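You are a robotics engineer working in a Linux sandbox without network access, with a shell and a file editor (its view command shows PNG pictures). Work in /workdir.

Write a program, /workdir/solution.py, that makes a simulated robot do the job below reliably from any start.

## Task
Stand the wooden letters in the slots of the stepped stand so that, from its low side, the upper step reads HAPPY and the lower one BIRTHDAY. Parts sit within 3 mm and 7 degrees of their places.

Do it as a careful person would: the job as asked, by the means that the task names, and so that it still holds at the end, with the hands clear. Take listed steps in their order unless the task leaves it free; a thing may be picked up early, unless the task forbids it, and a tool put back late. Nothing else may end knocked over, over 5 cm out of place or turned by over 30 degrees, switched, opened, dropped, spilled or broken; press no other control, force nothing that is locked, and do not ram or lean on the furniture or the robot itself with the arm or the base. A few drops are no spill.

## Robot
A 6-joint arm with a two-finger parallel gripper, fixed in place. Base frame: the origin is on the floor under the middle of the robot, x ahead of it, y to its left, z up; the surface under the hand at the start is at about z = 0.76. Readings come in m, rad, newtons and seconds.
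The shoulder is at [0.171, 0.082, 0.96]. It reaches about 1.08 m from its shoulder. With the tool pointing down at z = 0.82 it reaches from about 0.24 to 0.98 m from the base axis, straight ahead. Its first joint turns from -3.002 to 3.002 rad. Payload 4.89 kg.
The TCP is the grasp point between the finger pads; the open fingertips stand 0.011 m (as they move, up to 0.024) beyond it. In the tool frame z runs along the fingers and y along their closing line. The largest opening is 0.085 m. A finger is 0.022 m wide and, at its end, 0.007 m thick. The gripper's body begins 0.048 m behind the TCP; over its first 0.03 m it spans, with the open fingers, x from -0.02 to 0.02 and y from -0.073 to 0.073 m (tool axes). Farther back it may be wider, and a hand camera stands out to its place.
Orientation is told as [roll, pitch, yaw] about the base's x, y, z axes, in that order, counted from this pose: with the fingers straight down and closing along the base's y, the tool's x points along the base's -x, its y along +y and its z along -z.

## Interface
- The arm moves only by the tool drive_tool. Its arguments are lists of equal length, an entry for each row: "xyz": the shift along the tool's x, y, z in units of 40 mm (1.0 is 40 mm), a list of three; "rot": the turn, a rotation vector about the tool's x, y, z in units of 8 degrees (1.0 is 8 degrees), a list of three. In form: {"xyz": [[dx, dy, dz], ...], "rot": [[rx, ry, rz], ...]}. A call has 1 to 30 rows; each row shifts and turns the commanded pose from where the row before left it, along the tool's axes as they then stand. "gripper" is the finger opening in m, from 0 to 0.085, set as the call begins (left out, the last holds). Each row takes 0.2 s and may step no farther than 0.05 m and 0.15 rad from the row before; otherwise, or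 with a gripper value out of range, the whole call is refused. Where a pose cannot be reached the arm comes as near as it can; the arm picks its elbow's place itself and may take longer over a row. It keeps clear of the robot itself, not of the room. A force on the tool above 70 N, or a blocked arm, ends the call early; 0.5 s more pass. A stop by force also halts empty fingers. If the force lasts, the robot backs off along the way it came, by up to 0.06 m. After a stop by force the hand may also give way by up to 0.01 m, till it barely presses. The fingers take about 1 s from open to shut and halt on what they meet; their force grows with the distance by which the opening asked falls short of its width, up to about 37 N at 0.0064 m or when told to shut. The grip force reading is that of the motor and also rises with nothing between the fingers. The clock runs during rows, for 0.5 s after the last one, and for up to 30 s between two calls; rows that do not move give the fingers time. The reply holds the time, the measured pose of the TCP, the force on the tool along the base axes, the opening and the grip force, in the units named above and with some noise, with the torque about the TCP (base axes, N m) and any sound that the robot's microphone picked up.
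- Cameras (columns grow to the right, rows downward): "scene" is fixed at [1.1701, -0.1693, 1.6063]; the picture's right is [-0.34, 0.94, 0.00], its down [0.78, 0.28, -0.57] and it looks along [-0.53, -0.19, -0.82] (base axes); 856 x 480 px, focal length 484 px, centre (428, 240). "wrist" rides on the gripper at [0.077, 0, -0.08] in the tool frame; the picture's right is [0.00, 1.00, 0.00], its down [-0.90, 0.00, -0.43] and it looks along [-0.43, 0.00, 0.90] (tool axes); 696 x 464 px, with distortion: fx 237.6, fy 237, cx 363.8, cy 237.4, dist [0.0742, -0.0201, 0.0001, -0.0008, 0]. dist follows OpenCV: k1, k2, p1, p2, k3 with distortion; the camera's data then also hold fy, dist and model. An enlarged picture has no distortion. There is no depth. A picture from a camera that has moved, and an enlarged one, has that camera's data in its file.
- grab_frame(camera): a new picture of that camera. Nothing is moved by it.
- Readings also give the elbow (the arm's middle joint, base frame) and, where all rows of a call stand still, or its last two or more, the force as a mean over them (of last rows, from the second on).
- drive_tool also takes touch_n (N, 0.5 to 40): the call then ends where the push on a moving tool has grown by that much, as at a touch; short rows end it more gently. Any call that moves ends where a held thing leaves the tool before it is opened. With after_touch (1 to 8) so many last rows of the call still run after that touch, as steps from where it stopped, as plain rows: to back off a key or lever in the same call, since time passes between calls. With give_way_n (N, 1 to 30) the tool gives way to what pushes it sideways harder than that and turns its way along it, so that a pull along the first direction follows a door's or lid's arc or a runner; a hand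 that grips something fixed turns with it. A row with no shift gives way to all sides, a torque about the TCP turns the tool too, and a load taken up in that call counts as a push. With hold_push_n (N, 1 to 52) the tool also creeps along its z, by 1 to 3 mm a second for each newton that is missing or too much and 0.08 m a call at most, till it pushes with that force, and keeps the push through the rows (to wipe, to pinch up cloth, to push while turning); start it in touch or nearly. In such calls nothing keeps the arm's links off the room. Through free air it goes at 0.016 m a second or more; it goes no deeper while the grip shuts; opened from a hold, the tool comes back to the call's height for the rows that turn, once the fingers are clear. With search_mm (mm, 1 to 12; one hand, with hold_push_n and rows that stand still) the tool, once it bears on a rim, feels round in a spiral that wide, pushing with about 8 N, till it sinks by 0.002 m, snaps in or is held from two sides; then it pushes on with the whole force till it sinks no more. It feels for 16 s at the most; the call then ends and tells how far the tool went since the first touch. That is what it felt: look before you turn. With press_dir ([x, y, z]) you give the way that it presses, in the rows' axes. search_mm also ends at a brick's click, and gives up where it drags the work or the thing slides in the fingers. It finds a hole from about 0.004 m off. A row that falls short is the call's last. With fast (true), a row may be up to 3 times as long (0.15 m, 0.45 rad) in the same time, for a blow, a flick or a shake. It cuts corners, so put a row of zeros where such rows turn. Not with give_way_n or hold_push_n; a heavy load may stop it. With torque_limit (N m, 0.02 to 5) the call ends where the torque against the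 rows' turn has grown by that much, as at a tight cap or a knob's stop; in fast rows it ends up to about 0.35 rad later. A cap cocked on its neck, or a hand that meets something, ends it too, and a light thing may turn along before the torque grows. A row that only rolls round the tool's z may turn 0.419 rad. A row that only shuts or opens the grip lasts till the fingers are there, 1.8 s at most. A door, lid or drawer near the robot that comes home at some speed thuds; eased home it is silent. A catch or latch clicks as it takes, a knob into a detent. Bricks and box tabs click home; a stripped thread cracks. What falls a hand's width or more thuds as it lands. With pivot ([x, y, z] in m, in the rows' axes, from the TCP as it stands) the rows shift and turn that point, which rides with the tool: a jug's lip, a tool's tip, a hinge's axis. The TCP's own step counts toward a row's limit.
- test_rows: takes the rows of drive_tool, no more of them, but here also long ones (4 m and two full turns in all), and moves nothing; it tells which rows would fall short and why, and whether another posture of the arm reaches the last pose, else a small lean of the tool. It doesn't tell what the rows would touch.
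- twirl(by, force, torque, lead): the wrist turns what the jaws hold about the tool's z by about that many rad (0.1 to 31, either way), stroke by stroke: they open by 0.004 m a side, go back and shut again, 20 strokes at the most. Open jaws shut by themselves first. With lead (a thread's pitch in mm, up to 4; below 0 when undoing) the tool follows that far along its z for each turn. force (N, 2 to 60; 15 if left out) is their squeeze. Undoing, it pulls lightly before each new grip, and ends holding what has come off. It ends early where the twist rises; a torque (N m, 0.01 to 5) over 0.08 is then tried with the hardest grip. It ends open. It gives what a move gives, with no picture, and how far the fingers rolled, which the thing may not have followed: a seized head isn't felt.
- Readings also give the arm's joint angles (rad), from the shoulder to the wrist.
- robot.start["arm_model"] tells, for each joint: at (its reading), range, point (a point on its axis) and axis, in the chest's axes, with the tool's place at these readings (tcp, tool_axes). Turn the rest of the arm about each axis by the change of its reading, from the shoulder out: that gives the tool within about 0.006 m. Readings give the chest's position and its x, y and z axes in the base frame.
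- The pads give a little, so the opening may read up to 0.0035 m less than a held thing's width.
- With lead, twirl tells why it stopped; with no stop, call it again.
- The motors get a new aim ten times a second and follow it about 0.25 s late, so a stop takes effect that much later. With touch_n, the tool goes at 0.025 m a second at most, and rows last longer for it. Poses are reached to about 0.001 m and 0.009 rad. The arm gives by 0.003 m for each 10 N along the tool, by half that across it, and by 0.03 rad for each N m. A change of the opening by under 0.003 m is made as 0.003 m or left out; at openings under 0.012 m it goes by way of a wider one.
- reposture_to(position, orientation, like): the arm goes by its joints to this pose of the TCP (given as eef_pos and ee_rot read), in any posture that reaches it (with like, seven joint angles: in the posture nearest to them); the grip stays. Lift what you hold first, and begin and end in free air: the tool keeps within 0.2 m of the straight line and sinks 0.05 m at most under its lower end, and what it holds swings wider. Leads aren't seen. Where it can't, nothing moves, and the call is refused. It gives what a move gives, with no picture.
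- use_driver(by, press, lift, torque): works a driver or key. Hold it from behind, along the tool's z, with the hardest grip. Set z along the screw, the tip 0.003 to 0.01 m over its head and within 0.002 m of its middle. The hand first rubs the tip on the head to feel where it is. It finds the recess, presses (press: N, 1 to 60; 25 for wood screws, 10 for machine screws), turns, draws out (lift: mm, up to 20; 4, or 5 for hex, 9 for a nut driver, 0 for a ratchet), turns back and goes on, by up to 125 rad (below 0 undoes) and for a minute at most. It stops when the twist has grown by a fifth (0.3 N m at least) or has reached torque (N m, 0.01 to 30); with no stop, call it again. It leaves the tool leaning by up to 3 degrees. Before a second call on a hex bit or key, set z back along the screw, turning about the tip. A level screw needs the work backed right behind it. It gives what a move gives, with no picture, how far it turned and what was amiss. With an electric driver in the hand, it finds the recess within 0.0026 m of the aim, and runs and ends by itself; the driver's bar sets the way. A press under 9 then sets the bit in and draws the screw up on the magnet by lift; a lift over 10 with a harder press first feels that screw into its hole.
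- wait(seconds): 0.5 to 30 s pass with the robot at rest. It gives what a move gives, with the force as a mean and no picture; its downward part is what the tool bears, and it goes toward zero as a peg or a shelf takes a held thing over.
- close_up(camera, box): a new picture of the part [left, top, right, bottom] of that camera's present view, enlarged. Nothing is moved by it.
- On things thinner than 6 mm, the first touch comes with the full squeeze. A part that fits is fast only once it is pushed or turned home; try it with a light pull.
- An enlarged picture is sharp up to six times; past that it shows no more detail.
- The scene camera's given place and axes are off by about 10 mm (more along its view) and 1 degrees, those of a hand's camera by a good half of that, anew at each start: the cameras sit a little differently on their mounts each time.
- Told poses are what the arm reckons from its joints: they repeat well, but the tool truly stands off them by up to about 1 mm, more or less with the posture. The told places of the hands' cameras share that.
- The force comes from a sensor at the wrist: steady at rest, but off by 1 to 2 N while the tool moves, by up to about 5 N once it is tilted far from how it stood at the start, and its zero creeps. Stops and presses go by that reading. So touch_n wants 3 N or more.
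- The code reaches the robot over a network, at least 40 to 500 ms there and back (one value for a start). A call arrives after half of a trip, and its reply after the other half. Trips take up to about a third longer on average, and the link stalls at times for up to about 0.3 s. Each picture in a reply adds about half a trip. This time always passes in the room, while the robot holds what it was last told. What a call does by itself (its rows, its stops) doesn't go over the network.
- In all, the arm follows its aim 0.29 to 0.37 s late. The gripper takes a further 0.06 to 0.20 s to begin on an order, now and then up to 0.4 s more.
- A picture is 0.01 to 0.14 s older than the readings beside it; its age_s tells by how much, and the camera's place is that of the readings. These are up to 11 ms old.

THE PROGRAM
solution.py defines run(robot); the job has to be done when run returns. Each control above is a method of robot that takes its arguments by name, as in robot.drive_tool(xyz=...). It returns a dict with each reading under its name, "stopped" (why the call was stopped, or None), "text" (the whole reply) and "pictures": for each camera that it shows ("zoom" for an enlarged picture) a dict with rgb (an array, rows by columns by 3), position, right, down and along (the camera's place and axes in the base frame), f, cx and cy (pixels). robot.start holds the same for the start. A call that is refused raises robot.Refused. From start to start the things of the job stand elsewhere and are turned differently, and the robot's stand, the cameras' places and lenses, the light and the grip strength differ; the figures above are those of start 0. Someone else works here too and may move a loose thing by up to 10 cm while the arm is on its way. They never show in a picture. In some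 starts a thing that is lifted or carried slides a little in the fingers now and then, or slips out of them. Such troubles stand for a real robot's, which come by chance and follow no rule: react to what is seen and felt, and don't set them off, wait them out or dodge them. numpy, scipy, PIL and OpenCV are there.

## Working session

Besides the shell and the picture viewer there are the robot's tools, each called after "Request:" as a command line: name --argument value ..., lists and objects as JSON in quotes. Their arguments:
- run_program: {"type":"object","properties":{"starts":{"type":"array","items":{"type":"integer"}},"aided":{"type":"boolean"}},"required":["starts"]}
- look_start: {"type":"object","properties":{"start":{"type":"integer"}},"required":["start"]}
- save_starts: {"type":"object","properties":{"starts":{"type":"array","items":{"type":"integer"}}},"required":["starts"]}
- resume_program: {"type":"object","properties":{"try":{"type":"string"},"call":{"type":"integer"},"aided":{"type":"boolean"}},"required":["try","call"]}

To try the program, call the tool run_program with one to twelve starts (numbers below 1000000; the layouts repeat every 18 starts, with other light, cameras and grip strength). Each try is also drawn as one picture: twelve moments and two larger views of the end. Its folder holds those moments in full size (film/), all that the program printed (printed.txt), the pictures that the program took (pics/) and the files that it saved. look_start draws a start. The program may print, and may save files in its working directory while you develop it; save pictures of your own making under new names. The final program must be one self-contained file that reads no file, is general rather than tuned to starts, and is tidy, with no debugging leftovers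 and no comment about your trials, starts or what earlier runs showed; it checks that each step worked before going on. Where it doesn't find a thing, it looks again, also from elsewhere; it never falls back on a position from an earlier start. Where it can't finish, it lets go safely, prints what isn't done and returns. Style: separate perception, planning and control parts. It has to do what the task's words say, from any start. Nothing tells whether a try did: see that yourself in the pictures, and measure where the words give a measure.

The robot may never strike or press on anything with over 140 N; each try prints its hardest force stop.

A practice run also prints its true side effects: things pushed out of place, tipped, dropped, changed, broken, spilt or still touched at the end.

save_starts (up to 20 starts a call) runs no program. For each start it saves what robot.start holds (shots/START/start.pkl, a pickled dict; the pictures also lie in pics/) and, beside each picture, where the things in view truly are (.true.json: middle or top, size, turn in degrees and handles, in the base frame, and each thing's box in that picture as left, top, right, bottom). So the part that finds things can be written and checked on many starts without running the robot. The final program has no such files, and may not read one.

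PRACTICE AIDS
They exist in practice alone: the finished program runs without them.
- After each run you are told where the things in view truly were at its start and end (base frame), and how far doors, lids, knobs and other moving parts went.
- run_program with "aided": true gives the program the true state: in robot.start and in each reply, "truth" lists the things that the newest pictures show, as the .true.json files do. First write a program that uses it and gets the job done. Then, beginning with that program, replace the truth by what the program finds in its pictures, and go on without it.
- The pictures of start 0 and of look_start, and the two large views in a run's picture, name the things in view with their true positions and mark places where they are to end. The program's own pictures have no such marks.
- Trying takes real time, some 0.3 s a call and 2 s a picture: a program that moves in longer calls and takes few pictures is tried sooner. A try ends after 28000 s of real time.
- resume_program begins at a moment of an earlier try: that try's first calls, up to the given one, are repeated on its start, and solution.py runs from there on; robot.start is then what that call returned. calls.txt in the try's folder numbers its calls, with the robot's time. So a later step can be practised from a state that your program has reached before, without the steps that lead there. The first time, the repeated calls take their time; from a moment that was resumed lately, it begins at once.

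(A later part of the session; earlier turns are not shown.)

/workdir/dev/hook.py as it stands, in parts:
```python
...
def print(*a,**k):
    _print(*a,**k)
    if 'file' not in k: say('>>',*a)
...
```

Request:
run_program --starts '[138,139,140,141,142,143]'

```text
start 138: the program ran to its end; ended at 627 s after 290 calls; force stops 0; side effects: none; picture: runs/029_start138/film.png
truly, at the start (base frame, m): stepped letter stand middle [0.737, -0.242, 0.796], turned -136.0 degrees; red wooden letter middle [0.5, -0.225, 0.791], turned 41.0 degrees; yellow wooden letter middle [0.841, -0.028, 0.791], turned 148.0 degrees; blue wooden letter middle [0.532, -0.289, 0.791], turned 0.0 degrees; blue wooden letter middle [0.62, -0.147, 0.791], turned -76.0 degrees; green wooden letter middle [0.777, -0.066, 0.791], turned -94.0 degrees; orange wooden letter middle [0.481, -0.475, 0.791], turned 115.0 degrees; teal wooden letter middle [0.986, -0.1, 0.791], turned -78.0 degrees; pink wooden letter middle [0.575, -0.235, 0.791], turned 82.0 degrees; purple wooden letter middle [0.457, -0.298, 0.791], turned -61.0 degrees; red wooden letter middle [0.679, -0.076, 0.791], turned -53.0 degrees; white wooden letter middle [0.415, -0.337, 0.791], turned 14.0 degrees; yellow wooden letter middle [1.035, 0.06, 0.791], turned -6.0 degrees; green wooden letter middle [0.726, -0.029, 0.791], turned 58.0 degrees
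truly, at the end (base frame, m): stepped letter stand middle [0.737, -0.242, 0.796], turned -136.0 degrees; red wooden letter middle [0.705, -0.24, 0.808], turned 44.0 degrees; yellow wooden letter middle [0.64, -0.301, 0.808], turned 44.0 degrees; blue wooden letter middle [0.723, -0.292, 0.851], turned -136.0 degrees; blue wooden letter middle [0.755, -0.261, 0.851], turned -136.0 degrees; green wooden letter middle [0.609, -0.332, 0.808], turned -136.0 degrees; orange wooden letter middle [0.832, -0.118, 0.808], turned -136.0 degrees; teal wooden letter middle [0.799, -0.149, 0.808], turned -136.0 degrees; pink wooden letter middle [0.767, -0.179, 0.808], turned -136.0 degrees; purple wooden letter middle [0.736, -0.209, 0.808], turned 44.0 degrees; red wooden letter middle [0.818, -0.2, 0.851], turned -136.0 degrees; white wooden letter middle [0.673, -0.27, 0.808], turned -136.0 degrees; yellow wooden letter middle [0.786, -0.231, 0.851], turned 44.0 degrees; green wooden letter middle [0.691, -0.321, 0.851], turned 44.0 degrees; side plate middle [0.954, -0.332, 0.789], turned -70.0 degrees; side plate middle [0.955, -0.332, 0.782], turned -43.0 degrees
The stand reads HAPPY BIRTHDAY.

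start 139: the program ran to its end; ended at 742 s after 287 calls; force stops 0; side effects: none; picture: runs/029_start139/film.png
truly, at the start (base frame, m): stepped letter stand middle [0.809, -0.231, 0.796], turned -132.0 degrees; red wooden letter middle [0.676, -0.216, 0.791], turned 133.0 degrees; yellow wooden letter middle [0.985, -0.056, 0.791], turned 115.0 degrees; blue wooden letter middle [0.539, -0.329, 0.791], turned -151.0 degrees; blue wooden letter middle [0.566, -0.249, 0.791], turned -127.0 degrees; green wooden letter middle [0.816, -0.095, 0.791], turned 29.0 degrees; orange wooden letter middle [0.477, -0.534, 0.791], turned -16.0 degrees; teal wooden letter middle [0.819, 0.012, 0.791], turned 171.0 degrees; pink wooden letter middle [0.629, -0.478, 0.791], turned 158.0 degrees; purple wooden letter middle [0.771, -0.131, 0.791], turned 136.0 degrees; red wooden letter middle [1.062, -0.123, 0.791], turned -176.0 degrees; white wooden letter middle [0.637, -0.409, 0.791], turned 33.0 degrees; yellow wooden letter middle [1.016, 0.08, 0.791], turned -131.0 degrees; green wooden letter middle [0.614, -0.207, 0.791], turned 26.0 degrees; blue washing bowl middle [0.361, -0.686, 0.801], turned -45.0 degrees
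truly, at the end (base frame, m): stepped letter stand middle [0.809, -0.231, 0.796], turned -132.0 degrees; red wooden letter middle [0.776, -0.231, 0.808], turned 48.0 degrees; yellow wooden letter middle [0.858, -0.216, 0.851], turned 48.0 degrees; blue wooden letter middle [0.829, -0.248, 0.851], turned -133.0 degrees; blue wooden letter middle [0.799, -0.282, 0.851], turned -133.0 degrees; green wooden letter middle [0.769, -0.313, 0.851], turned 47.0 degrees; orange wooden letter middle [0.895, -0.101, 0.808], turned -133.0 degrees; teal wooden letter middle [0.866, -0.133, 0.808], turned -132.0 degrees; pink wooden letter middle [0.836, -0.166, 0.808], turned -133.0 degrees; purple wooden letter middle [0.806, -0.199, 0.808], turned 48.0 degrees; red wooden letter middle [0.888, -0.184, 0.851], turned -132.0 degrees; white wooden letter middle [0.746, -0.264, 0.808], turned -132.0 degrees; yellow wooden letter middle [0.717, -0.297, 0.808], turned -132.0 degrees; green wooden letter middle [0.687, -0.329, 0.808], turned 48.0 degrees; side plate middle [0.99, -0.368, 0.789], turned -70.0 degrees; side plate middle [0.99, -0.368, 0.782], turned -43.0 degrees
The stand reads HAPPY BIRTHDAY.

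start 140: the program ran to its end; ended at 643 s after 306 calls; force stops 0; side effects: none; picture: runs/029_start140/film.png
truly, at the start (base frame, m): stepped letter stand middle [0.747, -0.304, 0.796], turned -137.0 degrees; red wooden letter middle [0.464, -0.644, 0.791], turned 104.0 degrees; yellow wooden letter middle [0.922, 0.028, 0.791], turned -139.0 degrees; blue wooden letter middle [0.615, -0.203, 0.791], turned -132.0 degrees; blue wooden letter middle [0.373, -0.415, 0.791], turned -97.0 degrees; green wooden letter middle [1.002, -0.125, 0.791], turned 174.0 degrees; orange wooden letter middle [0.488, -0.366, 0.791], turned -97.0 degrees; teal wooden letter middle [0.953, -0.218, 0.791], turned -50.0 degrees; pink wooden letter middle [0.359, -0.527, 0.791], turned -73.0 degrees; purple wooden letter middle [0.422, -0.501, 0.791], turned 134.0 degrees; red wooden letter middle [0.73, -0.054, 0.791], turned 91.0 degrees; white wooden letter middle [0.542, -0.51, 0.791], turned -164.0 degrees; yellow wooden letter middle [1.063, -0.116, 0.791], turned -42.0 degrees; green wooden letter middle [0.599, -0.258, 0.791], turned -46.0 degrees; glass cake dome middle [0.7, -0.671, 0.862], turned -45.0 degrees; blue washing bowl middle [0.29, -0.756, 0.801], turned -45.0 degrees
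truly, at the end (base frame, m): stepped letter stand middle [0.747, -0.304, 0.796], turned -137.0 degrees; red wooden letter middle [0.829, -0.263, 0.851], turned -137.0 degrees; yellow wooden letter middle [0.65, -0.362, 0.808], turned -137.0 degrees; blue wooden letter middle [0.733, -0.353, 0.851], turned -137.0 degrees; blue wooden letter middle [0.764, -0.323, 0.851], turned -137.0 degrees; green wooden letter middle [0.618, -0.392, 0.808], turned -137.0 degrees; orange wooden letter middle [0.843, -0.181, 0.808], turned -137.0 degrees; teal wooden letter middle [0.811, -0.211, 0.808], turned -137.0 degrees; pink wooden letter middle [0.779, -0.241, 0.808], turned -137.0 degrees; purple wooden letter middle [0.747, -0.271, 0.808], turned -137.0 degrees; red wooden letter middle [0.715, -0.301, 0.808], turned 43.0 degrees; white wooden letter middle [0.682, -0.332, 0.808], turned -137.0 degrees; yellow wooden letter middle [0.797, -0.293, 0.851], turned -137.0 degrees; green wooden letter middle [0.7, -0.382, 0.851], turned -137.0 degrees; side plate middle [0.919, -0.438, 0.789], turned -70.0 degrees; side plate middle [0.92, -0.438, 0.782], turned -43.0 degrees
The stand reads HAPPY BIRTHDAY.

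start 141: the program ran to its end; ended at 681 s after 345 calls; force stops 0; side effects: none; picture: runs/029_start141/film.png
truly, at the start (base frame, m): stepped letter stand middle [0.627, -0.389, 0.796], turned 34.0 degrees; red wooden letter middle [0.565, -0.278, 0.791], turned -105.0 degrees; yellow wooden letter middle [1.107, -0.16, 0.791], turned -13.0 degrees; blue wooden letter middle [0.526, -0.608, 0.791], turned 6.0 degrees; blue wooden letter middle [0.458, -0.631, 0.791], turned 10.0 degrees; green wooden letter middle [0.807, -0.239, 0.791], turned -125.0 degrees; orange wooden letter middle [0.248, -0.654, 0.791], turned -29.0 degrees; teal wooden letter middle [0.861, -0.179, 0.791], turned -39.0 degrees; pink wooden letter middle [0.721, -0.144, 0.791], turned 13.0 degrees; purple wooden letter middle [0.42, -0.55, 0.791], turned 166.0 degrees; red wooden letter middle [0.873, -0.054, 0.791], turned 12.0 degrees; white wooden letter middle [0.34, -0.618, 0.791], turned -63.0 degrees; yellow wooden letter middle [0.807, -0.153, 0.791], turned -176.0 degrees; green wooden letter middle [0.965, -0.284, 0.791], turned 0.0 degrees
truly, at the end (base frame, m): stepped letter stand middle [0.627, -0.389, 0.796], turned 34.0 degrees; red wooden letter middle [0.54, -0.417, 0.851], turned -146.0 degrees; yellow wooden letter middle [0.575, -0.392, 0.851], turned 34.0 degrees; blue wooden letter middle [0.649, -0.343, 0.851], turned 34.0 degrees; blue wooden letter middle [0.612, -0.368, 0.851], turned 34.0 degrees; green wooden letter middle [0.769, -0.324, 0.808], turned -146.0 degrees; orange wooden letter middle [0.512, -0.496, 0.808], turned 34.0 degrees; teal wooden letter middle [0.549, -0.471, 0.808], turned -146.0 degrees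; pink wooden letter middle [0.586, -0.446, 0.808], turned 34.0 degrees; purple wooden letter middle [0.621, -0.422, 0.808], turned -146.0 degrees; red wooden letter middle [0.658, -0.398, 0.808], turned 34.0 degrees; white wooden letter middle [0.695, -0.373, 0.808], turned 34.0 degrees; yellow wooden letter middle [0.731, -0.348, 0.808], turned -146.0 degrees; green wooden letter middle [0.685, -0.32, 0.851], turned 34.0 degrees; side plate middle [0.919, -0.509, 0.789], turned -70.0 degrees; side plate middle [0.92, -0.509, 0.782], turned -43.0 degrees
The stand reads HAPPY BIRTHDAY.

start 142: the program ran to its end; ended at 723 s after 327 calls; force stops 0; side effects: none; picture: runs/029_start142/film.png
truly, at the start (base frame, m): stepped letter stand middle [0.85, -0.285, 0.796], turned 46.0 degrees; red wooden letter middle [0.623, -0.462, 0.791], turned -66.0 degrees; yellow wooden letter middle [0.736, -0.163, 0.791], turned 62.0 degrees; blue wooden letter middle [0.419, -0.512, 0.791], turned -85.0 degrees; blue wooden letter middle [0.649, -0.332, 0.791], turned 179.0 degrees; green wooden letter middle [0.776, -0.244, 0.791], turned 81.0 degrees; orange wooden letter middle [0.604, -0.531, 0.791], turned 62.0 degrees; teal wooden letter middle [0.939, -0.056, 0.791], turned -103.0 degrees; pink wooden letter middle [0.704, -0.216, 0.791], turned 93.0 degrees; purple wooden letter middle [0.599, -0.373, 0.791], turned 145.0 degrees; red wooden letter middle [0.84, 0.01, 0.791], turned 53.0 degrees; white wooden letter middle [0.689, -0.281, 0.791], turned 2.0 degrees; yellow wooden letter middle [1.055, -0.055, 0.791], turned 65.0 degrees; green wooden letter middle [0.814, -0.159, 0.791], turned 114.0 degrees
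truly, at the end (base frame, m): stepped letter stand middle [0.85, -0.285, 0.796], turned 46.0 degrees; red wooden letter middle [0.77, -0.33, 0.851], turned -134.0 degrees; yellow wooden letter middle [0.944, -0.223, 0.808], turned 46.0 degrees; blue wooden letter middle [0.862, -0.235, 0.851], turned 46.0 degrees; blue wooden letter middle [0.831, -0.267, 0.851], turned 46.0 degrees; green wooden letter middle [0.893, -0.203, 0.851], turned -134.0 degrees; orange wooden letter middle [0.76, -0.412, 0.808], turned 46.0 degrees; teal wooden letter middle [0.791, -0.381, 0.808], turned -134.0 degrees; pink wooden letter middle [0.822, -0.35, 0.808], turned 46.0 degrees; purple wooden letter middle [0.852, -0.318, 0.808], turned -134.0 degrees; red wooden letter middle [0.882, -0.286, 0.808], turned 46.0 degrees; white wooden letter middle [0.913, -0.254, 0.808], turned 46.0 degrees; yellow wooden letter middle [0.801, -0.298, 0.851], turned 46.0 degrees; green wooden letter middle [0.975, -0.191, 0.808], turned -134.0 degrees; side plate middle [1.025, -0.403, 0.789], turned -70.0 degrees; side plate middle [1.026, -0.403, 0.782], turned -43.0 degrees
The stand reads HAPPY BIRTHDAY.

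start 143: the program ran to its end; ended at 608 s after 293 calls; force stops 0; side effects: none; picture: runs/029_start143/film.png
truly, at the start (base frame, m): stepped letter stand middle [0.606, -0.315, 0.796], turned -137.0 degrees; red wooden letter middle [0.329, -0.32, 0.791], turned 81.0 degrees; yellow wooden letter middle [0.899, 0.131, 0.791], turned -153.0 degrees; blue wooden letter middle [0.453, -0.222, 0.791], turned -6.0 degrees; blue wooden letter middle [0.407, -0.468, 0.791], turned -53.0 degrees; green wooden letter middle [0.816, -0.05, 0.791], turned 52.0 degrees; orange wooden letter middle [0.478, -0.281, 0.791], turned -174.0 degrees; teal wooden letter middle [0.648, -0.143, 0.791], turned -95.0 degrees; pink wooden letter middle [0.57, -0.219, 0.791], turned -134.0 degrees; purple wooden letter middle [0.187, -0.513, 0.791], turned -91.0 degrees; red wooden letter middle [0.82, 0.015, 0.791], turned 120.0 degrees; white wooden letter middle [0.417, -0.276, 0.791], turned -149.0 degrees; yellow wooden letter middle [0.752, -0.131, 0.791], turned 42.0 degrees; green wooden letter middle [0.496, -0.162, 0.791], turned 113.0 degrees
truly, at the end (base frame, m): stepped letter stand middle [0.606, -0.315, 0.796], turned -137.0 degrees; red wooden letter middle [0.688, -0.274, 0.851], turned 44.0 degrees; yellow wooden letter middle [0.656, -0.304, 0.851], turned -137.0 degrees; blue wooden letter middle [0.624, -0.334, 0.851], turned -136.0 degrees; blue wooden letter middle [0.592, -0.364, 0.851], turned -136.0 degrees; green wooden letter middle [0.478, -0.404, 0.808], turned 43.0 degrees; orange wooden letter middle [0.701, -0.192, 0.808], turned -136.0 degrees; teal wooden letter middle [0.669, -0.222, 0.808], turned -137.0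 degrees; pink wooden letter middle [0.637, -0.252, 0.808], turned -136.0 degrees; purple wooden letter middle [0.605, -0.283, 0.808], turned 43.0 degrees; red wooden letter middle [0.573, -0.313, 0.808], turned 44.0 degrees; white wooden letter middle [0.541, -0.343, 0.808], turned -137.0 degrees; yellow wooden letter middle [0.509, -0.373, 0.808], turned 43.0 degrees; green wooden letter middle [0.56, -0.394, 0.851], turned 44.0 degrees; side plate middle [0.813, -0.403, 0.789], turned -70.0 degrees; side plate middle [0.813, -0.403, 0.782], turned -43.0 degrees
The stand reads HAPPY BIRTHDAY.
```

Request:
run_program --starts '[144,145,146,147,148,149]'

```text
start 144: the program ran to its end; ended at 663 s after 303 calls; force stops 0; side effects: none; picture: runs/030_start144/film.png
truly, at the start (base frame, m): stepped letter stand middle [0.717, -0.423, 0.796], turned -134.0 degrees; red wooden letter middle [0.379, -0.603, 0.791], turned 168.0 degrees; yellow wooden letter middle [0.74, -0.227, 0.791], turned -51.0 degrees; blue wooden letter middle [0.464, -0.574, 0.791], turned 44.0 degrees; blue wooden letter middle [0.513, -0.407, 0.791], turned -26.0 degrees; green wooden letter middle [0.977, -0.204, 0.791], turned 40.0 degrees; orange wooden letter middle [0.504, -0.524, 0.791], turned -147.0 degrees; teal wooden letter middle [0.826, -0.208, 0.791], turned -152.0 degrees; pink wooden letter middle [0.686, -0.247, 0.791], turned 23.0 degrees; purple wooden letter middle [0.575, -0.44, 0.791], turned -74.0 degrees; red wooden letter middle [0.841, -0.134, 0.791], turned -114.0 degrees; white wooden letter middle [0.459, -0.639, 0.791], turned -93.0 degrees; yellow wooden letter middle [0.683, -0.334, 0.791], turned -70.0 degrees; green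 wooden letter middle [0.618, -0.288, 0.791], turned 128.0 degrees
truly, at the end (base frame, m): stepped letter stand middle [0.717, -0.424, 0.796], turned -134.0 degrees; red wooden letter middle [0.798, -0.378, 0.851], turned -134.0 degrees; yellow wooden letter middle [0.767, -0.409, 0.851], turned -134.0 degrees; blue wooden letter middle [0.736, -0.442, 0.851], turned -134.0 degrees; blue wooden letter middle [0.706, -0.474, 0.851], turned -134.0 degrees; green wooden letter middle [0.675, -0.505, 0.851], turned 46.0 degrees; orange wooden letter middle [0.808, -0.296, 0.808], turned -134.0 degrees; teal wooden letter middle [0.776, -0.328, 0.808], turned -134.0 degrees; pink wooden letter middle [0.747, -0.359, 0.808], turned -134.0 degrees; purple wooden letter middle [0.715, -0.391, 0.808], turned -134.0 degrees; red wooden letter middle [0.685, -0.423, 0.808], turned -134.0 degrees; white wooden letter middle [0.655, -0.455, 0.808], turned -134.0 degrees; yellow wooden letter middle [0.624, -0.485, 0.808], turned -134.0 degrees; green wooden letter middle [0.594, -0.518, 0.808], turned 46.0 degrees; side plate middle [0.919, -0.509, 0.789], turned -70.0 degrees; side plate middle [0.92, -0.509, 0.782], turned -43.0 degrees
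The stand reads HAPPY BIRTHDAY.

start 145: the program ran to its end; ended at 623 s after 281 calls; force stops 0; side effects: none; picture: runs/030_start145/film.png
truly, at the start (base frame, m): stepped letter stand middle [0.439, -0.521, 0.796], turned -135.0 degrees; red wooden letter middle [0.228, -0.664, 0.791], turned 132.0 degrees; yellow wooden letter middle [0.619, -0.321, 0.791], turned 81.0 degrees; blue wooden letter middle [0.123, -0.738, 0.791], turned -40.0 degrees; blue wooden letter middle [0.162, -0.561, 0.791], turned -50.0 degrees; green wooden letter middle [0.814, -0.174, 0.791], turned 111.0 degrees; orange wooden letter middle [0.184, -0.72, 0.791], turned -149.0 degrees; teal wooden letter middle [0.396, -0.322, 0.791], turned 66.0 degrees; pink wooden letter middle [0.46, -0.332, 0.791], turned -161.0 degrees; purple wooden letter middle [0.397, -0.429, 0.791], turned 5.0 degrees; red wooden letter middle [0.632, -0.205, 0.791], turned 77.0 degrees; white wooden letter middle [0.042, -0.718, 0.791], turned 110.0 degrees; yellow wooden letter middle [0.859, -0.249, 0.791], turned 37.0 degrees; green wooden letter middle [0.317, -0.441, 0.791], turned -100.0 degrees
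truly, at the end (base frame, m): stepped letter stand middle [0.439, -0.521, 0.796], turned -135.0 degrees; red wooden letter middle [0.52, -0.477, 0.851], turned -135.0 degrees; yellow wooden letter middle [0.344, -0.581, 0.808], turned 44.0 degrees; blue wooden letter middle [0.457, -0.539, 0.851], turned -136.0 degrees; blue wooden letter middle [0.426, -0.571, 0.851], turned -135.0 degrees; green wooden letter middle [0.312, -0.613, 0.808], turned 45.0 degrees; orange wooden letter middle [0.531, -0.396, 0.808], turned -135.0 degrees; teal wooden letter middle [0.5, -0.426, 0.808], turned 45.0 degrees; pink wooden letter middle [0.468, -0.457, 0.808], turned -135.0 degrees; purple wooden letter middle [0.438, -0.488, 0.808], turned 44.0 degrees; red wooden letter middle [0.406, -0.519, 0.808], turned 45.0 degrees; white wooden letter middle [0.375, -0.55, 0.808], turned -135.0 degrees; yellow wooden letter middle [0.488, -0.508, 0.851], turned 45.0 degrees; green wooden letter middle [0.395, -0.601, 0.851], turned -135.0 degrees; side plate middle [0.672, -0.615, 0.789], turned -70.0 degrees; side plate middle [0.672, -0.615, 0.782], turned -43.0 degrees
The stand reads HAPPY BIRTHDAY.

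start 146: the program ran to its end; ended at 703 s after 299 calls; force stops 0; side effects: none; picture: runs/030_start146/film.png
truly, at the start (base frame, m): stepped letter stand middle [0.778, -0.351, 0.796], turned -136.0 degrees; red wooden letter middle [0.645, -0.352, 0.791], turned 118.0 degrees; yellow wooden letter middle [1.057, 0.003, 0.791], turned 40.0 degrees; blue wooden letter middle [0.322, -0.554, 0.791], turned 119.0 degrees; blue wooden letter middle [0.387, -0.629, 0.791], turned 67.0 degrees; green wooden letter middle [0.823, -0.133, 0.791], turned -79.0 degrees; orange wooden letter middle [0.458, -0.506, 0.791], turned -53.0 degrees; teal wooden letter middle [0.734, -0.26, 0.791], turned -100.0 degrees; pink wooden letter middle [0.766, -0.215, 0.791], turned 111.0 degrees; purple wooden letter middle [0.518, -0.473, 0.791], turned -114.0 degrees; red wooden letter middle [0.818, -0.063, 0.791], turned 32.0 degrees; white wooden letter middle [0.428, -0.582, 0.791], turned 69.0 degrees; yellow wooden letter middle [0.652, -0.195, 0.791], turned 129.0 degrees; green wooden letter middle [1.002, -0.251, 0.791], turned 97.0 degrees
truly, at the end (base frame, m): stepped letter stand middle [0.778, -0.351, 0.796], turned -136.0 degrees; red wooden letter middle [0.86, -0.31, 0.851], turned 44.0 degrees; yellow wooden letter middle [0.828, -0.339, 0.851], turned 44.0 degrees; blue wooden letter middle [0.764, -0.4, 0.851], turned -136.0 degrees; blue wooden letter middle [0.795, -0.37, 0.851], turned -136.0 degrees; green wooden letter middle [0.651, -0.44, 0.808], turned -137.0 degrees; orange wooden letter middle [0.874, -0.227, 0.808], turned -136.0 degrees; teal wooden letter middle [0.84, -0.258, 0.808], turned -136.0 degrees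; pink wooden letter middle [0.809, -0.289, 0.808], turned -136.0 degrees; purple wooden letter middle [0.778, -0.318, 0.808], turned -136.0 degrees; red wooden letter middle [0.745, -0.349, 0.808], turned 44.0 degrees; white wooden letter middle [0.713, -0.38, 0.808], turned -136.0 degrees; yellow wooden letter middle [0.682, -0.41, 0.808], turned 44.0 degrees; green wooden letter middle [0.732, -0.431, 0.851], turned 44.0 degrees; side plate middle [0.955, -0.473, 0.789], turned -70.0 degrees; side plate middle [0.955, -0.473, 0.782], turned -43.0 degrees
The stand reads HAPPY BIRTHDAY.

start 147: the program ran to its end; ended at 627 s after 296 calls; force stops 0; side effects: none; picture: runs/030_start147/film.png
truly, at the start (base frame, m): stepped letter stand middle [0.728, -0.317, 0.796], turned -133.0 degrees; red wooden letter middle [0.585, -0.336, 0.791], turned -171.0 degrees; yellow wooden letter middle [0.969, 0.038, 0.791], turned 54.0 degrees; blue wooden letter middle [0.458, -0.489, 0.791], turned 75.0 degrees; blue wooden letter middle [0.634, -0.259, 0.791], turned -92.0 degrees; green wooden letter middle [1.117, -0.062, 0.791], turned -171.0 degrees; orange wooden letter middle [0.495, -0.575, 0.791], turned -55.0 degrees; teal wooden letter middle [0.73, -0.152, 0.791], turned 43.0 degrees; pink wooden letter middle [0.505, -0.28, 0.791], turned 35.0 degrees; purple wooden letter middle [0.545, -0.371, 0.791], turned 85.0 degrees; red wooden letter middle [0.893, 0.028, 0.791], turned 9.0 degrees; white wooden letter middle [0.278, -0.531, 0.791], turned -64.0 degrees; yellow wooden letter middle [1.033, -0.181, 0.791], turned -43.0 degrees; green wooden letter middle [0.623, -0.167, 0.791], turned -125.0 degrees
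truly, at the end (base frame, m): stepped letter stand middle [0.728, -0.317, 0.796], turned -133.0 degrees; red wooden letter middle [0.807, -0.271, 0.851], turned -133.0 degrees; yellow wooden letter middle [0.635, -0.38, 0.808], turned 47.0 degrees; blue wooden letter middle [0.746, -0.335, 0.851], turned -133.0 degrees; blue wooden letter middle [0.717, -0.368, 0.851], turned -133.0 degrees; green wooden letter middle [0.686, -0.399, 0.851], turned -133.0 degrees; orange wooden letter middle [0.816, -0.189, 0.808], turned -134.0 degrees; teal wooden letter middle [0.786, -0.221, 0.808], turned 47.0 degrees; pink wooden letter middle [0.755, -0.253, 0.808], turned -133.0 degrees; purple wooden letter middle [0.725, -0.285, 0.808], turned 46.0 degrees; red wooden letter middle [0.695, -0.316, 0.808], turned 47.0 degrees; white wooden letter middle [0.665, -0.349, 0.808], turned -133.0 degrees; yellow wooden letter middle [0.777, -0.303, 0.851], turned -133.0 degrees; green wooden letter middle [0.605, -0.412, 0.808], turned -133.0 degrees; side plate middle [0.954, -0.403, 0.789], turned -70.0 degrees; side plate middle [0.955, -0.403, 0.782], turned -43.0 degrees
The stand reads HAPPY BIRTHDAY.

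start 148: the program ran to its end; ended at 713 s after 304 calls; force stops 0; side effects: none; picture: runs/030_start148/film.png
truly, at the start (base frame, m): stepped letter stand middle [0.708, -0.34, 0.796], turned -135.0 degrees; red wooden letter middle [0.628, -0.248, 0.791], turned 97.0 degrees; yellow wooden letter middle [0.96, -0.116, 0.791], turned 138.0 degrees; blue wooden letter middle [0.319, -0.512, 0.791], turned 70.0 degrees; blue wooden letter middle [0.365, -0.591, 0.791], turned -108.0 degrees; green wooden letter middle [0.893, -0.076, 0.791], turned 148.0 degrees; orange wooden letter middle [0.514, -0.409, 0.791], turned 22.0 degrees; teal wooden letter middle [0.647, -0.195, 0.791], turned 74.0 degrees; pink wooden letter middle [0.59, -0.33, 0.791], turned 119.0 degrees; purple wooden letter middle [0.478, -0.449, 0.791], turned -45.0 degrees; red wooden letter middle [0.863, -0.134, 0.791], turned 31.0 degrees; white wooden letter middle [0.543, -0.304, 0.791], turned -148.0 degrees; yellow wooden letter middle [0.777, -0.15, 0.791], turned -17.0 degrees; green wooden letter middle [0.719, -0.219, 0.791], turned -116.0 degrees
truly, at the end (base frame, m): stepped letter stand middle [0.709, -0.34, 0.796], turned -135.0 degrees; red wooden letter middle [0.789, -0.295, 0.851], turned 45.0 degrees; yellow wooden letter middle [0.614, -0.401, 0.808], turned 45.0 degrees; blue wooden letter middle [0.728, -0.358, 0.851], turned -135.0 degrees; blue wooden letter middle [0.696, -0.39, 0.851], turned -135.0 degrees; green wooden letter middle [0.583, -0.432, 0.808], turned 45.0 degrees; orange wooden letter middle [0.801, -0.214, 0.808], turned -135.0 degrees; teal wooden letter middle [0.769, -0.245, 0.808], turned 45.0 degrees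; pink wooden letter middle [0.738, -0.277, 0.808], turned -135.0 degrees; purple wooden letter middle [0.708, -0.308, 0.808], turned 45.0 degrees; red wooden letter middle [0.676, -0.339, 0.808], turned 45.0 degrees; white wooden letter middle [0.645, -0.37, 0.808], turned -135.0 degrees; yellow wooden letter middle [0.758, -0.327, 0.851], turned 45.0 degrees; green wooden letter middle [0.665, -0.421, 0.851], turned -135.0 degrees; side plate middle [0.919, -0.438, 0.789], turned -70.0 degrees; side plate middle [0.92, -0.438, 0.782], turned -43.0 degrees
The stand reads HAPPY BIRTHDAY.

start 149: the program ran to its end; ended at 639 s after 298 calls; force stops 0; side effects: none; picture: runs/030_start149/film.png
truly, at the start (base frame, m): stepped letter stand middle [0.708, -0.411, 0.796], turned -135.0 degrees; red wooden letter middle [0.563, -0.388, 0.791], turned -147.0 degrees; yellow wooden letter middle [0.823, -0.036, 0.791], turned 58.0 degrees; blue wooden letter middle [0.546, -0.576, 0.791], turned 128.0 degrees; blue wooden letter middle [0.46, -0.642, 0.791], turned 23.0 degrees; green wooden letter middle [0.7, -0.197, 0.791], turned -157.0 degrees; orange wooden letter middle [0.495, -0.379, 0.791], turned -175.0 degrees; teal wooden letter middle [0.796, -0.105, 0.791], turned -118.0 degrees; pink wooden letter middle [0.455, -0.725, 0.791], turned -80.0 degrees; purple wooden letter middle [0.622, -0.361, 0.791], turned 84.0 degrees; red wooden letter middle [0.948, -0.142, 0.791], turned -13.0 degrees; white wooden letter middle [0.417, -0.57, 0.791], turned -51.0 degrees; yellow wooden letter middle [0.898, -0.068, 0.791], turned -149.0 degrees; green wooden letter middle [0.804, -0.172, 0.791], turned -171.0 degrees
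truly, at the end (base frame, m): stepped letter stand middle [0.708, -0.411, 0.796], turned -135.0 degrees; red wooden letter middle [0.675, -0.41, 0.808], turned -135.0 degrees; yellow wooden letter middle [0.757, -0.398, 0.851], turned 45.0 degrees; blue wooden letter middle [0.725, -0.429, 0.851], turned -135.0 degrees; blue wooden letter middle [0.695, -0.461, 0.851], turned -135.0 degrees; green wooden letter middle [0.582, -0.502, 0.808], turned -135.0 degrees; orange wooden letter middle [0.8, -0.284, 0.808], turned -135.0 degrees; teal wooden letter middle [0.769, -0.316, 0.808], turned -135.0 degrees; pink wooden letter middle [0.737, -0.347, 0.808], turned -135.0 degrees; purple wooden letter middle [0.706, -0.379, 0.808], turned 45.0 degrees; red wooden letter middle [0.788, -0.367, 0.851], turned 45.0 degrees; white wooden letter middle [0.644, -0.441, 0.808], turned -135.0 degrees; yellow wooden letter middle [0.613, -0.472, 0.808], turned -135.0 degrees; green wooden letter middle [0.664, -0.491, 0.851], turned -135.0 degrees; side plate middle [0.919, -0.509, 0.789], turned -70.0 degrees; side plate middle [0.92, -0.509, 0.782], turned -43.0 degrees
The stand reads HAPPY BIRTHDAY.
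```

```bash
cd /workdir; ls runs/029_start141; cat runs/029_start141/printed.txt | cut -c1-200 | head
```

```text
calls.txt
film
film.png
pics
printed.txt
solution.py
The stand reads HAPPY BIRTHDAY.
```

```bash
cd /workdir/dev; cat > measure.py <<'EOF'
import numpy as np
# stand x y yaw; then H A P P Y B I R T H D A Y as x y z yaw (mm, deg), copied from the true end states
D={132:"729 -262 -132|696 -262 808 -132|778 -247 851 47|719 -311 851 -132|749 -279 851 -132|689 -345 851 -132|815 -132 808 -132|785 -165 808 -132|755 -196 808 -132|726 -229 808 48|808 -214 851 48|667 -295 808 -132|637 -328 808 48|608 -360 808 -132",
133:"679 -213 -141|764 -177 851 -141|579 -264 808 -141|696 -232 851 -141|661 -261 851 -141|628 -288 851 -141|783 -97 808 -141|749 -124 808 -141|715 -152 808 -141|681 -180 808 39|647 -208 808 39|613 -235 808 -141|730 -205 851 40|545 -292 808 40",
134:"697 -354 -137|664 -351 808 43|601 -412 808 43|715 -373 851 -136|682 -403 851 -137|650 -434 851 -137|792 -231 808 -137|760 -261 808 -136|728 -292 808 -137|696 -321 808 -137|778 -313 851 -137|633 -382 808 -137|747 -343 851 43|568 -442 808 -137",
135:"697 -353 -131|774 -304 851 -131|745 -337 851 -131|717 -370 851 -131|688 -403 851 -131|660 -437 851 -131|780 -222 808 -131|751 -254 808 -131|722 -288 808 -131|693 -321 808 -131|664 -354 808 -131|636 -388 808 -131|607 -421 808 -131|578 -455 808 49",
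136:"672 -375 -135|639 -374 808 46|721 -362 851 45|660 -425 851 -134|691 -393 851 -135|547 -467 808 45|764 -248 808 -135|732 -280 808 -135|702 -311 808 -135|670 -343 808 45|753 -331 851 -135|608 -405 808 -135|577 -437 808 45|629 -456 851 46",
137:"706 -217 -133|785 -170 851 48|614 -283 808 47|696 -267 851 -133|726 -235 851 -133|666 -299 851 -133|793 -87 808 -133|763 -120 808 -132|734 -152 808 -132|704 -185 808 48|674 -217 808 -133|644 -249 808 -133|755 -202 851 -133|585 -315 808 47",
138:"737 -242 -136|705 -240 808 44|640 -301 808 44|723 -292 851 -136|755 -261 851 -136|609 -332 808 -136|832 -118 808 -136|799 -149 808 -136|767 -179 808 -136|736 -209 808 44|818 -200 851 -136|673 -270 808 -136|786 -231 851 44|691 -321 851 44",
139:"809 -231 -132|776 -231 808 48|858 -216 851 48|829 -248 851 -133|799 -282 851 -133|769 -313 851 47|895 -101 808 -133|866 -133 808 -132|836 -166 808 -133|806 -199 808 48|888 -184 851 -132|746 -264 808 -132|717 -297 808 -132|687 -329 808 48",
140:"747 -304 -137|829 -263 851 -137|650 -362 808 -137|733 -353 851 -137|764 -323 851 -137|618 -392 808 -137|843 -181 808 -137|811 -211 808 -137|779 -241 808 -137|747 -271 808 -137|715 -301 808 43|682 -332 808 -137|797 -293 851 -137|700 -382 851 -137",
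141:"627 -389 34|540 -417 851 -146|575 -392 851 34|649 -343 851 34|612 -368 851 34|769 -324 808 -146|512 -496 808 34|549 -471 808 -146|586 -446 808 34|621 -422 808 -146|658 -398 808 34|695 -373 808 34|731 -348 808 -146|685 -320 851 34",
142:"850 -285 46|770 -330 851 -134|944 -223 808 46|862 -235 851 46|831 -267 851 46|893 -203 851 -134|760 -412 808 46|791 -381 808 -134|822 -350 808 46|852 -318 808 -134|882 -286 808 46|913 -254 808 46|801 -298 851 46|975 -191 808 -134",
143:"606 -315 -137|688 -274 851 44|656 -304 851 -137|624 -334 851 -136|592 -364 851 -136|478 -404 808 43|701 -192 808 -136|669 -222 808 -137|637 -252 808 -136|605 -283 808 43|573 -313 808 44|541 -343 808 -137|509 -373 808 43|560 -394 851 44",
144:"717 -424 -134|798 -378 851 -134|767 -409 851 -134|736 -442 851 -134|706 -474 851 -134|675 -505 851 46|808 -296 808 -134|776 -328 808 -134|747 -359 808 -134|715 -391 808 -134|685 -423 808 -134|655 -455 808 -134|624 -485 808 -134|594 -518 808 46",
145:"439 -521 -135|520 -477 851 -135|344 -581 808 44|457 -539 851 -136|426 -571 851 -135|312 -613 808 45|531 -396 808 -135|500 -426 808 45|468 -457 808 -135|438 -488 808 44|406 -519 808 45|375 -550 808 -135|488 -508 851 45|395 -601 851 -135",
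146:"778 -351 -136|860 -310 851 44|828 -339 851 44|764 -400 851 -136|795 -370 851 -136|651 -440 808 -137|874 -227 808 -136|840 -258 808 -136|809 -289 808 -136|778 -318 808 -136|745 -349 808 44|713 -380 808 -136|682 -410 808 44|732 -431 851 44",
147:"728 -317 -133|807 -271 851 -133|635 -380 808 47|746 -335 851 -133|717 -368 851 -133|686 -399 851 -133|816 -189 808 -134|786 -221 808 47|755 -253 808 -133|725 -285 808 46|695 -316 808 47|665 -349 808 -133|777 -303 851 -133|605 -412 808 -133",
148:"709 -340 -135|789 -295 851 45|614 -401 808 45|728 -358 851 -135|696 -390 851 -135|583 -432 808 45|801 -214 808 -135|769 -245 808 45|738 -277 808 -135|708 -308 808 45|676 -339 808 45|645 -370 808 -135|758 -327 851 45|665 -421 851 -135",
149:"708 -411 -135|675 -410 808 -135|757 -398 851 45|725 -429 851 -135|695 -461 851 -135|582 -502 808 -135|800 -284 808 -135|769 -316 808 -135|737 -347 808 -135|706 -379 808 45|788 -367 851 45|644 -441 808 -135|613 -472 808 -135|664 -491 851 -135"}
for k,s in D.items():
    st,*L=[np.array(p.split(),float) for p in s.split('|')]; a=np.radians(st[2]); R=np.array([[np.cos(a),np.sin(a)],[-np.sin(a),np.cos(a)]])
    rows={True:[],False:[]}
    for g,l in zip("HAPPYBIRTHDAY",L):
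        x,y=R@(l[:2]-st[:2]); m=180 if g in "HAYIT" else 360
        rows[l[2]>830].append((x,y,g,abs((l[3]-st[2]+m/2)%m-m/2),l[2]))
    off=[];tw=[]
    for up,r in rows.items():
        r.sort()
        for i,(x,y,g,t,z) in enumerate(r): off.append(np.linalg.norm([x-(i-(len(r)-1)/2)*44,y-(26 if up else -24),z-(850.8 if up else 807.8)])); tw.append(t)
    print(k,''.join(r[2] for r in rows[True]),''.join(r[2] for r in rows[False]),'worst offset %.1f mm, turn %.0f deg'%(max(off),max(tw)))
EOF
python3 measure.py; cd ..; md5sum solution.py runs/030_start149/solution.py runs/028_start132/solution.py; grep -c Setback runs/02[89]*/printed.txt runs/030*/printed.txt | grep -v ":0"
```

```text
132 HAPPY BIRTHDAY worst offset 1.1 mm, turn 1 deg
133 HAPPY BIRTHDAY worst offset 1.4 mm, turn 1 deg
134 HAPPY BIRTHDAY worst offset 1.3 mm, turn 1 deg
135 HAPPY BIRTHDAY worst offset 1.5 mm, turn 0 deg
136 HAPPY BIRTHDAY worst offset 1.2 mm, turn 1 deg
137 HAPPY BIRTHDAY worst offset 2.4 mm, turn 1 deg
138 HAPPY BIRTHDAY worst offset 1.2 mm, turn 0 deg
139 HAPPY BIRTHDAY worst offset 1.3 mm, turn 1 deg
140 HAPPY BIRTHDAY worst offset 1.1 mm, turn 0 deg
141 HAPPY BIRTHDAY worst offset 1.8 mm, turn 0 deg
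142 HAPPY BIRTHDAY worst offset 1.1 mm, turn 0 deg
143 HAPPY BIRTHDAY worst offset 1.8 mm, turn 1 deg
144 HAPPY BIRTHDAY worst offset 1.7 mm, turn 0 deg
145 HAPPY BIRTHDAY worst offset 1.2 mm, turn 1 deg
146 HAPPY BIRTHDAY worst offset 1.9 mm, turn 1 deg
147 HAPPY BIRTHDAY worst offset 1.3 mm, turn 1 deg
148 HAPPY BIRTHDAY worst offset 1.3 mm, turn 0 deg
149 HAPPY BIRTHDAY worst offset 1.5 mm, turn 0 deg
25ded51a3651a50b763deda70818268a  solution.py
25ded51a3651a50b763deda70818268a  runs/030_start149/solution.py
25ded51a3651a50b763deda70818268a  runs/028_start132/solution.py
runs/028_start134/printed.txt:2
```

View /workdir/runs/029_start141/film.png

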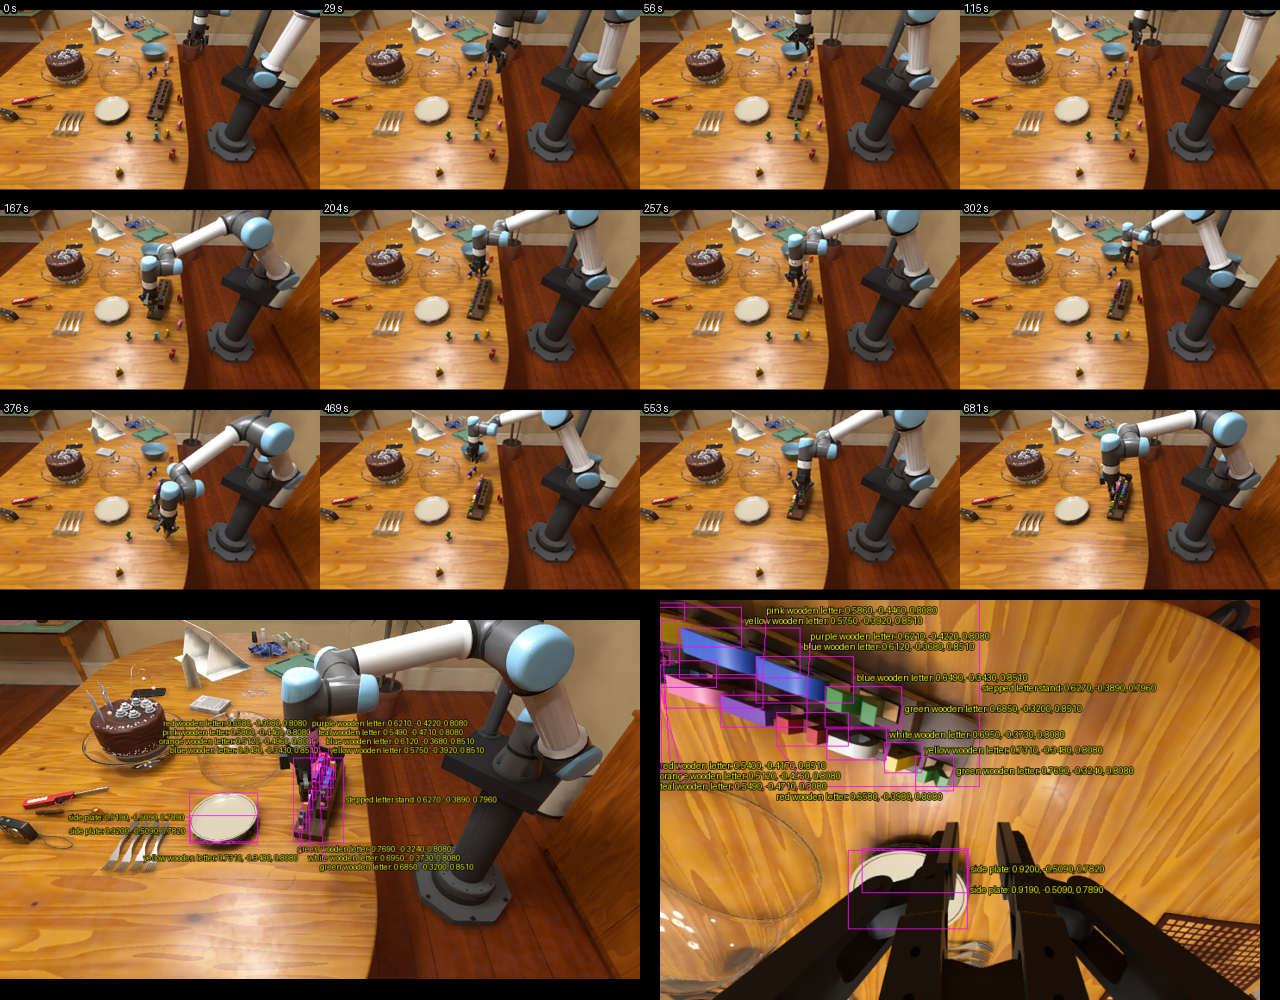

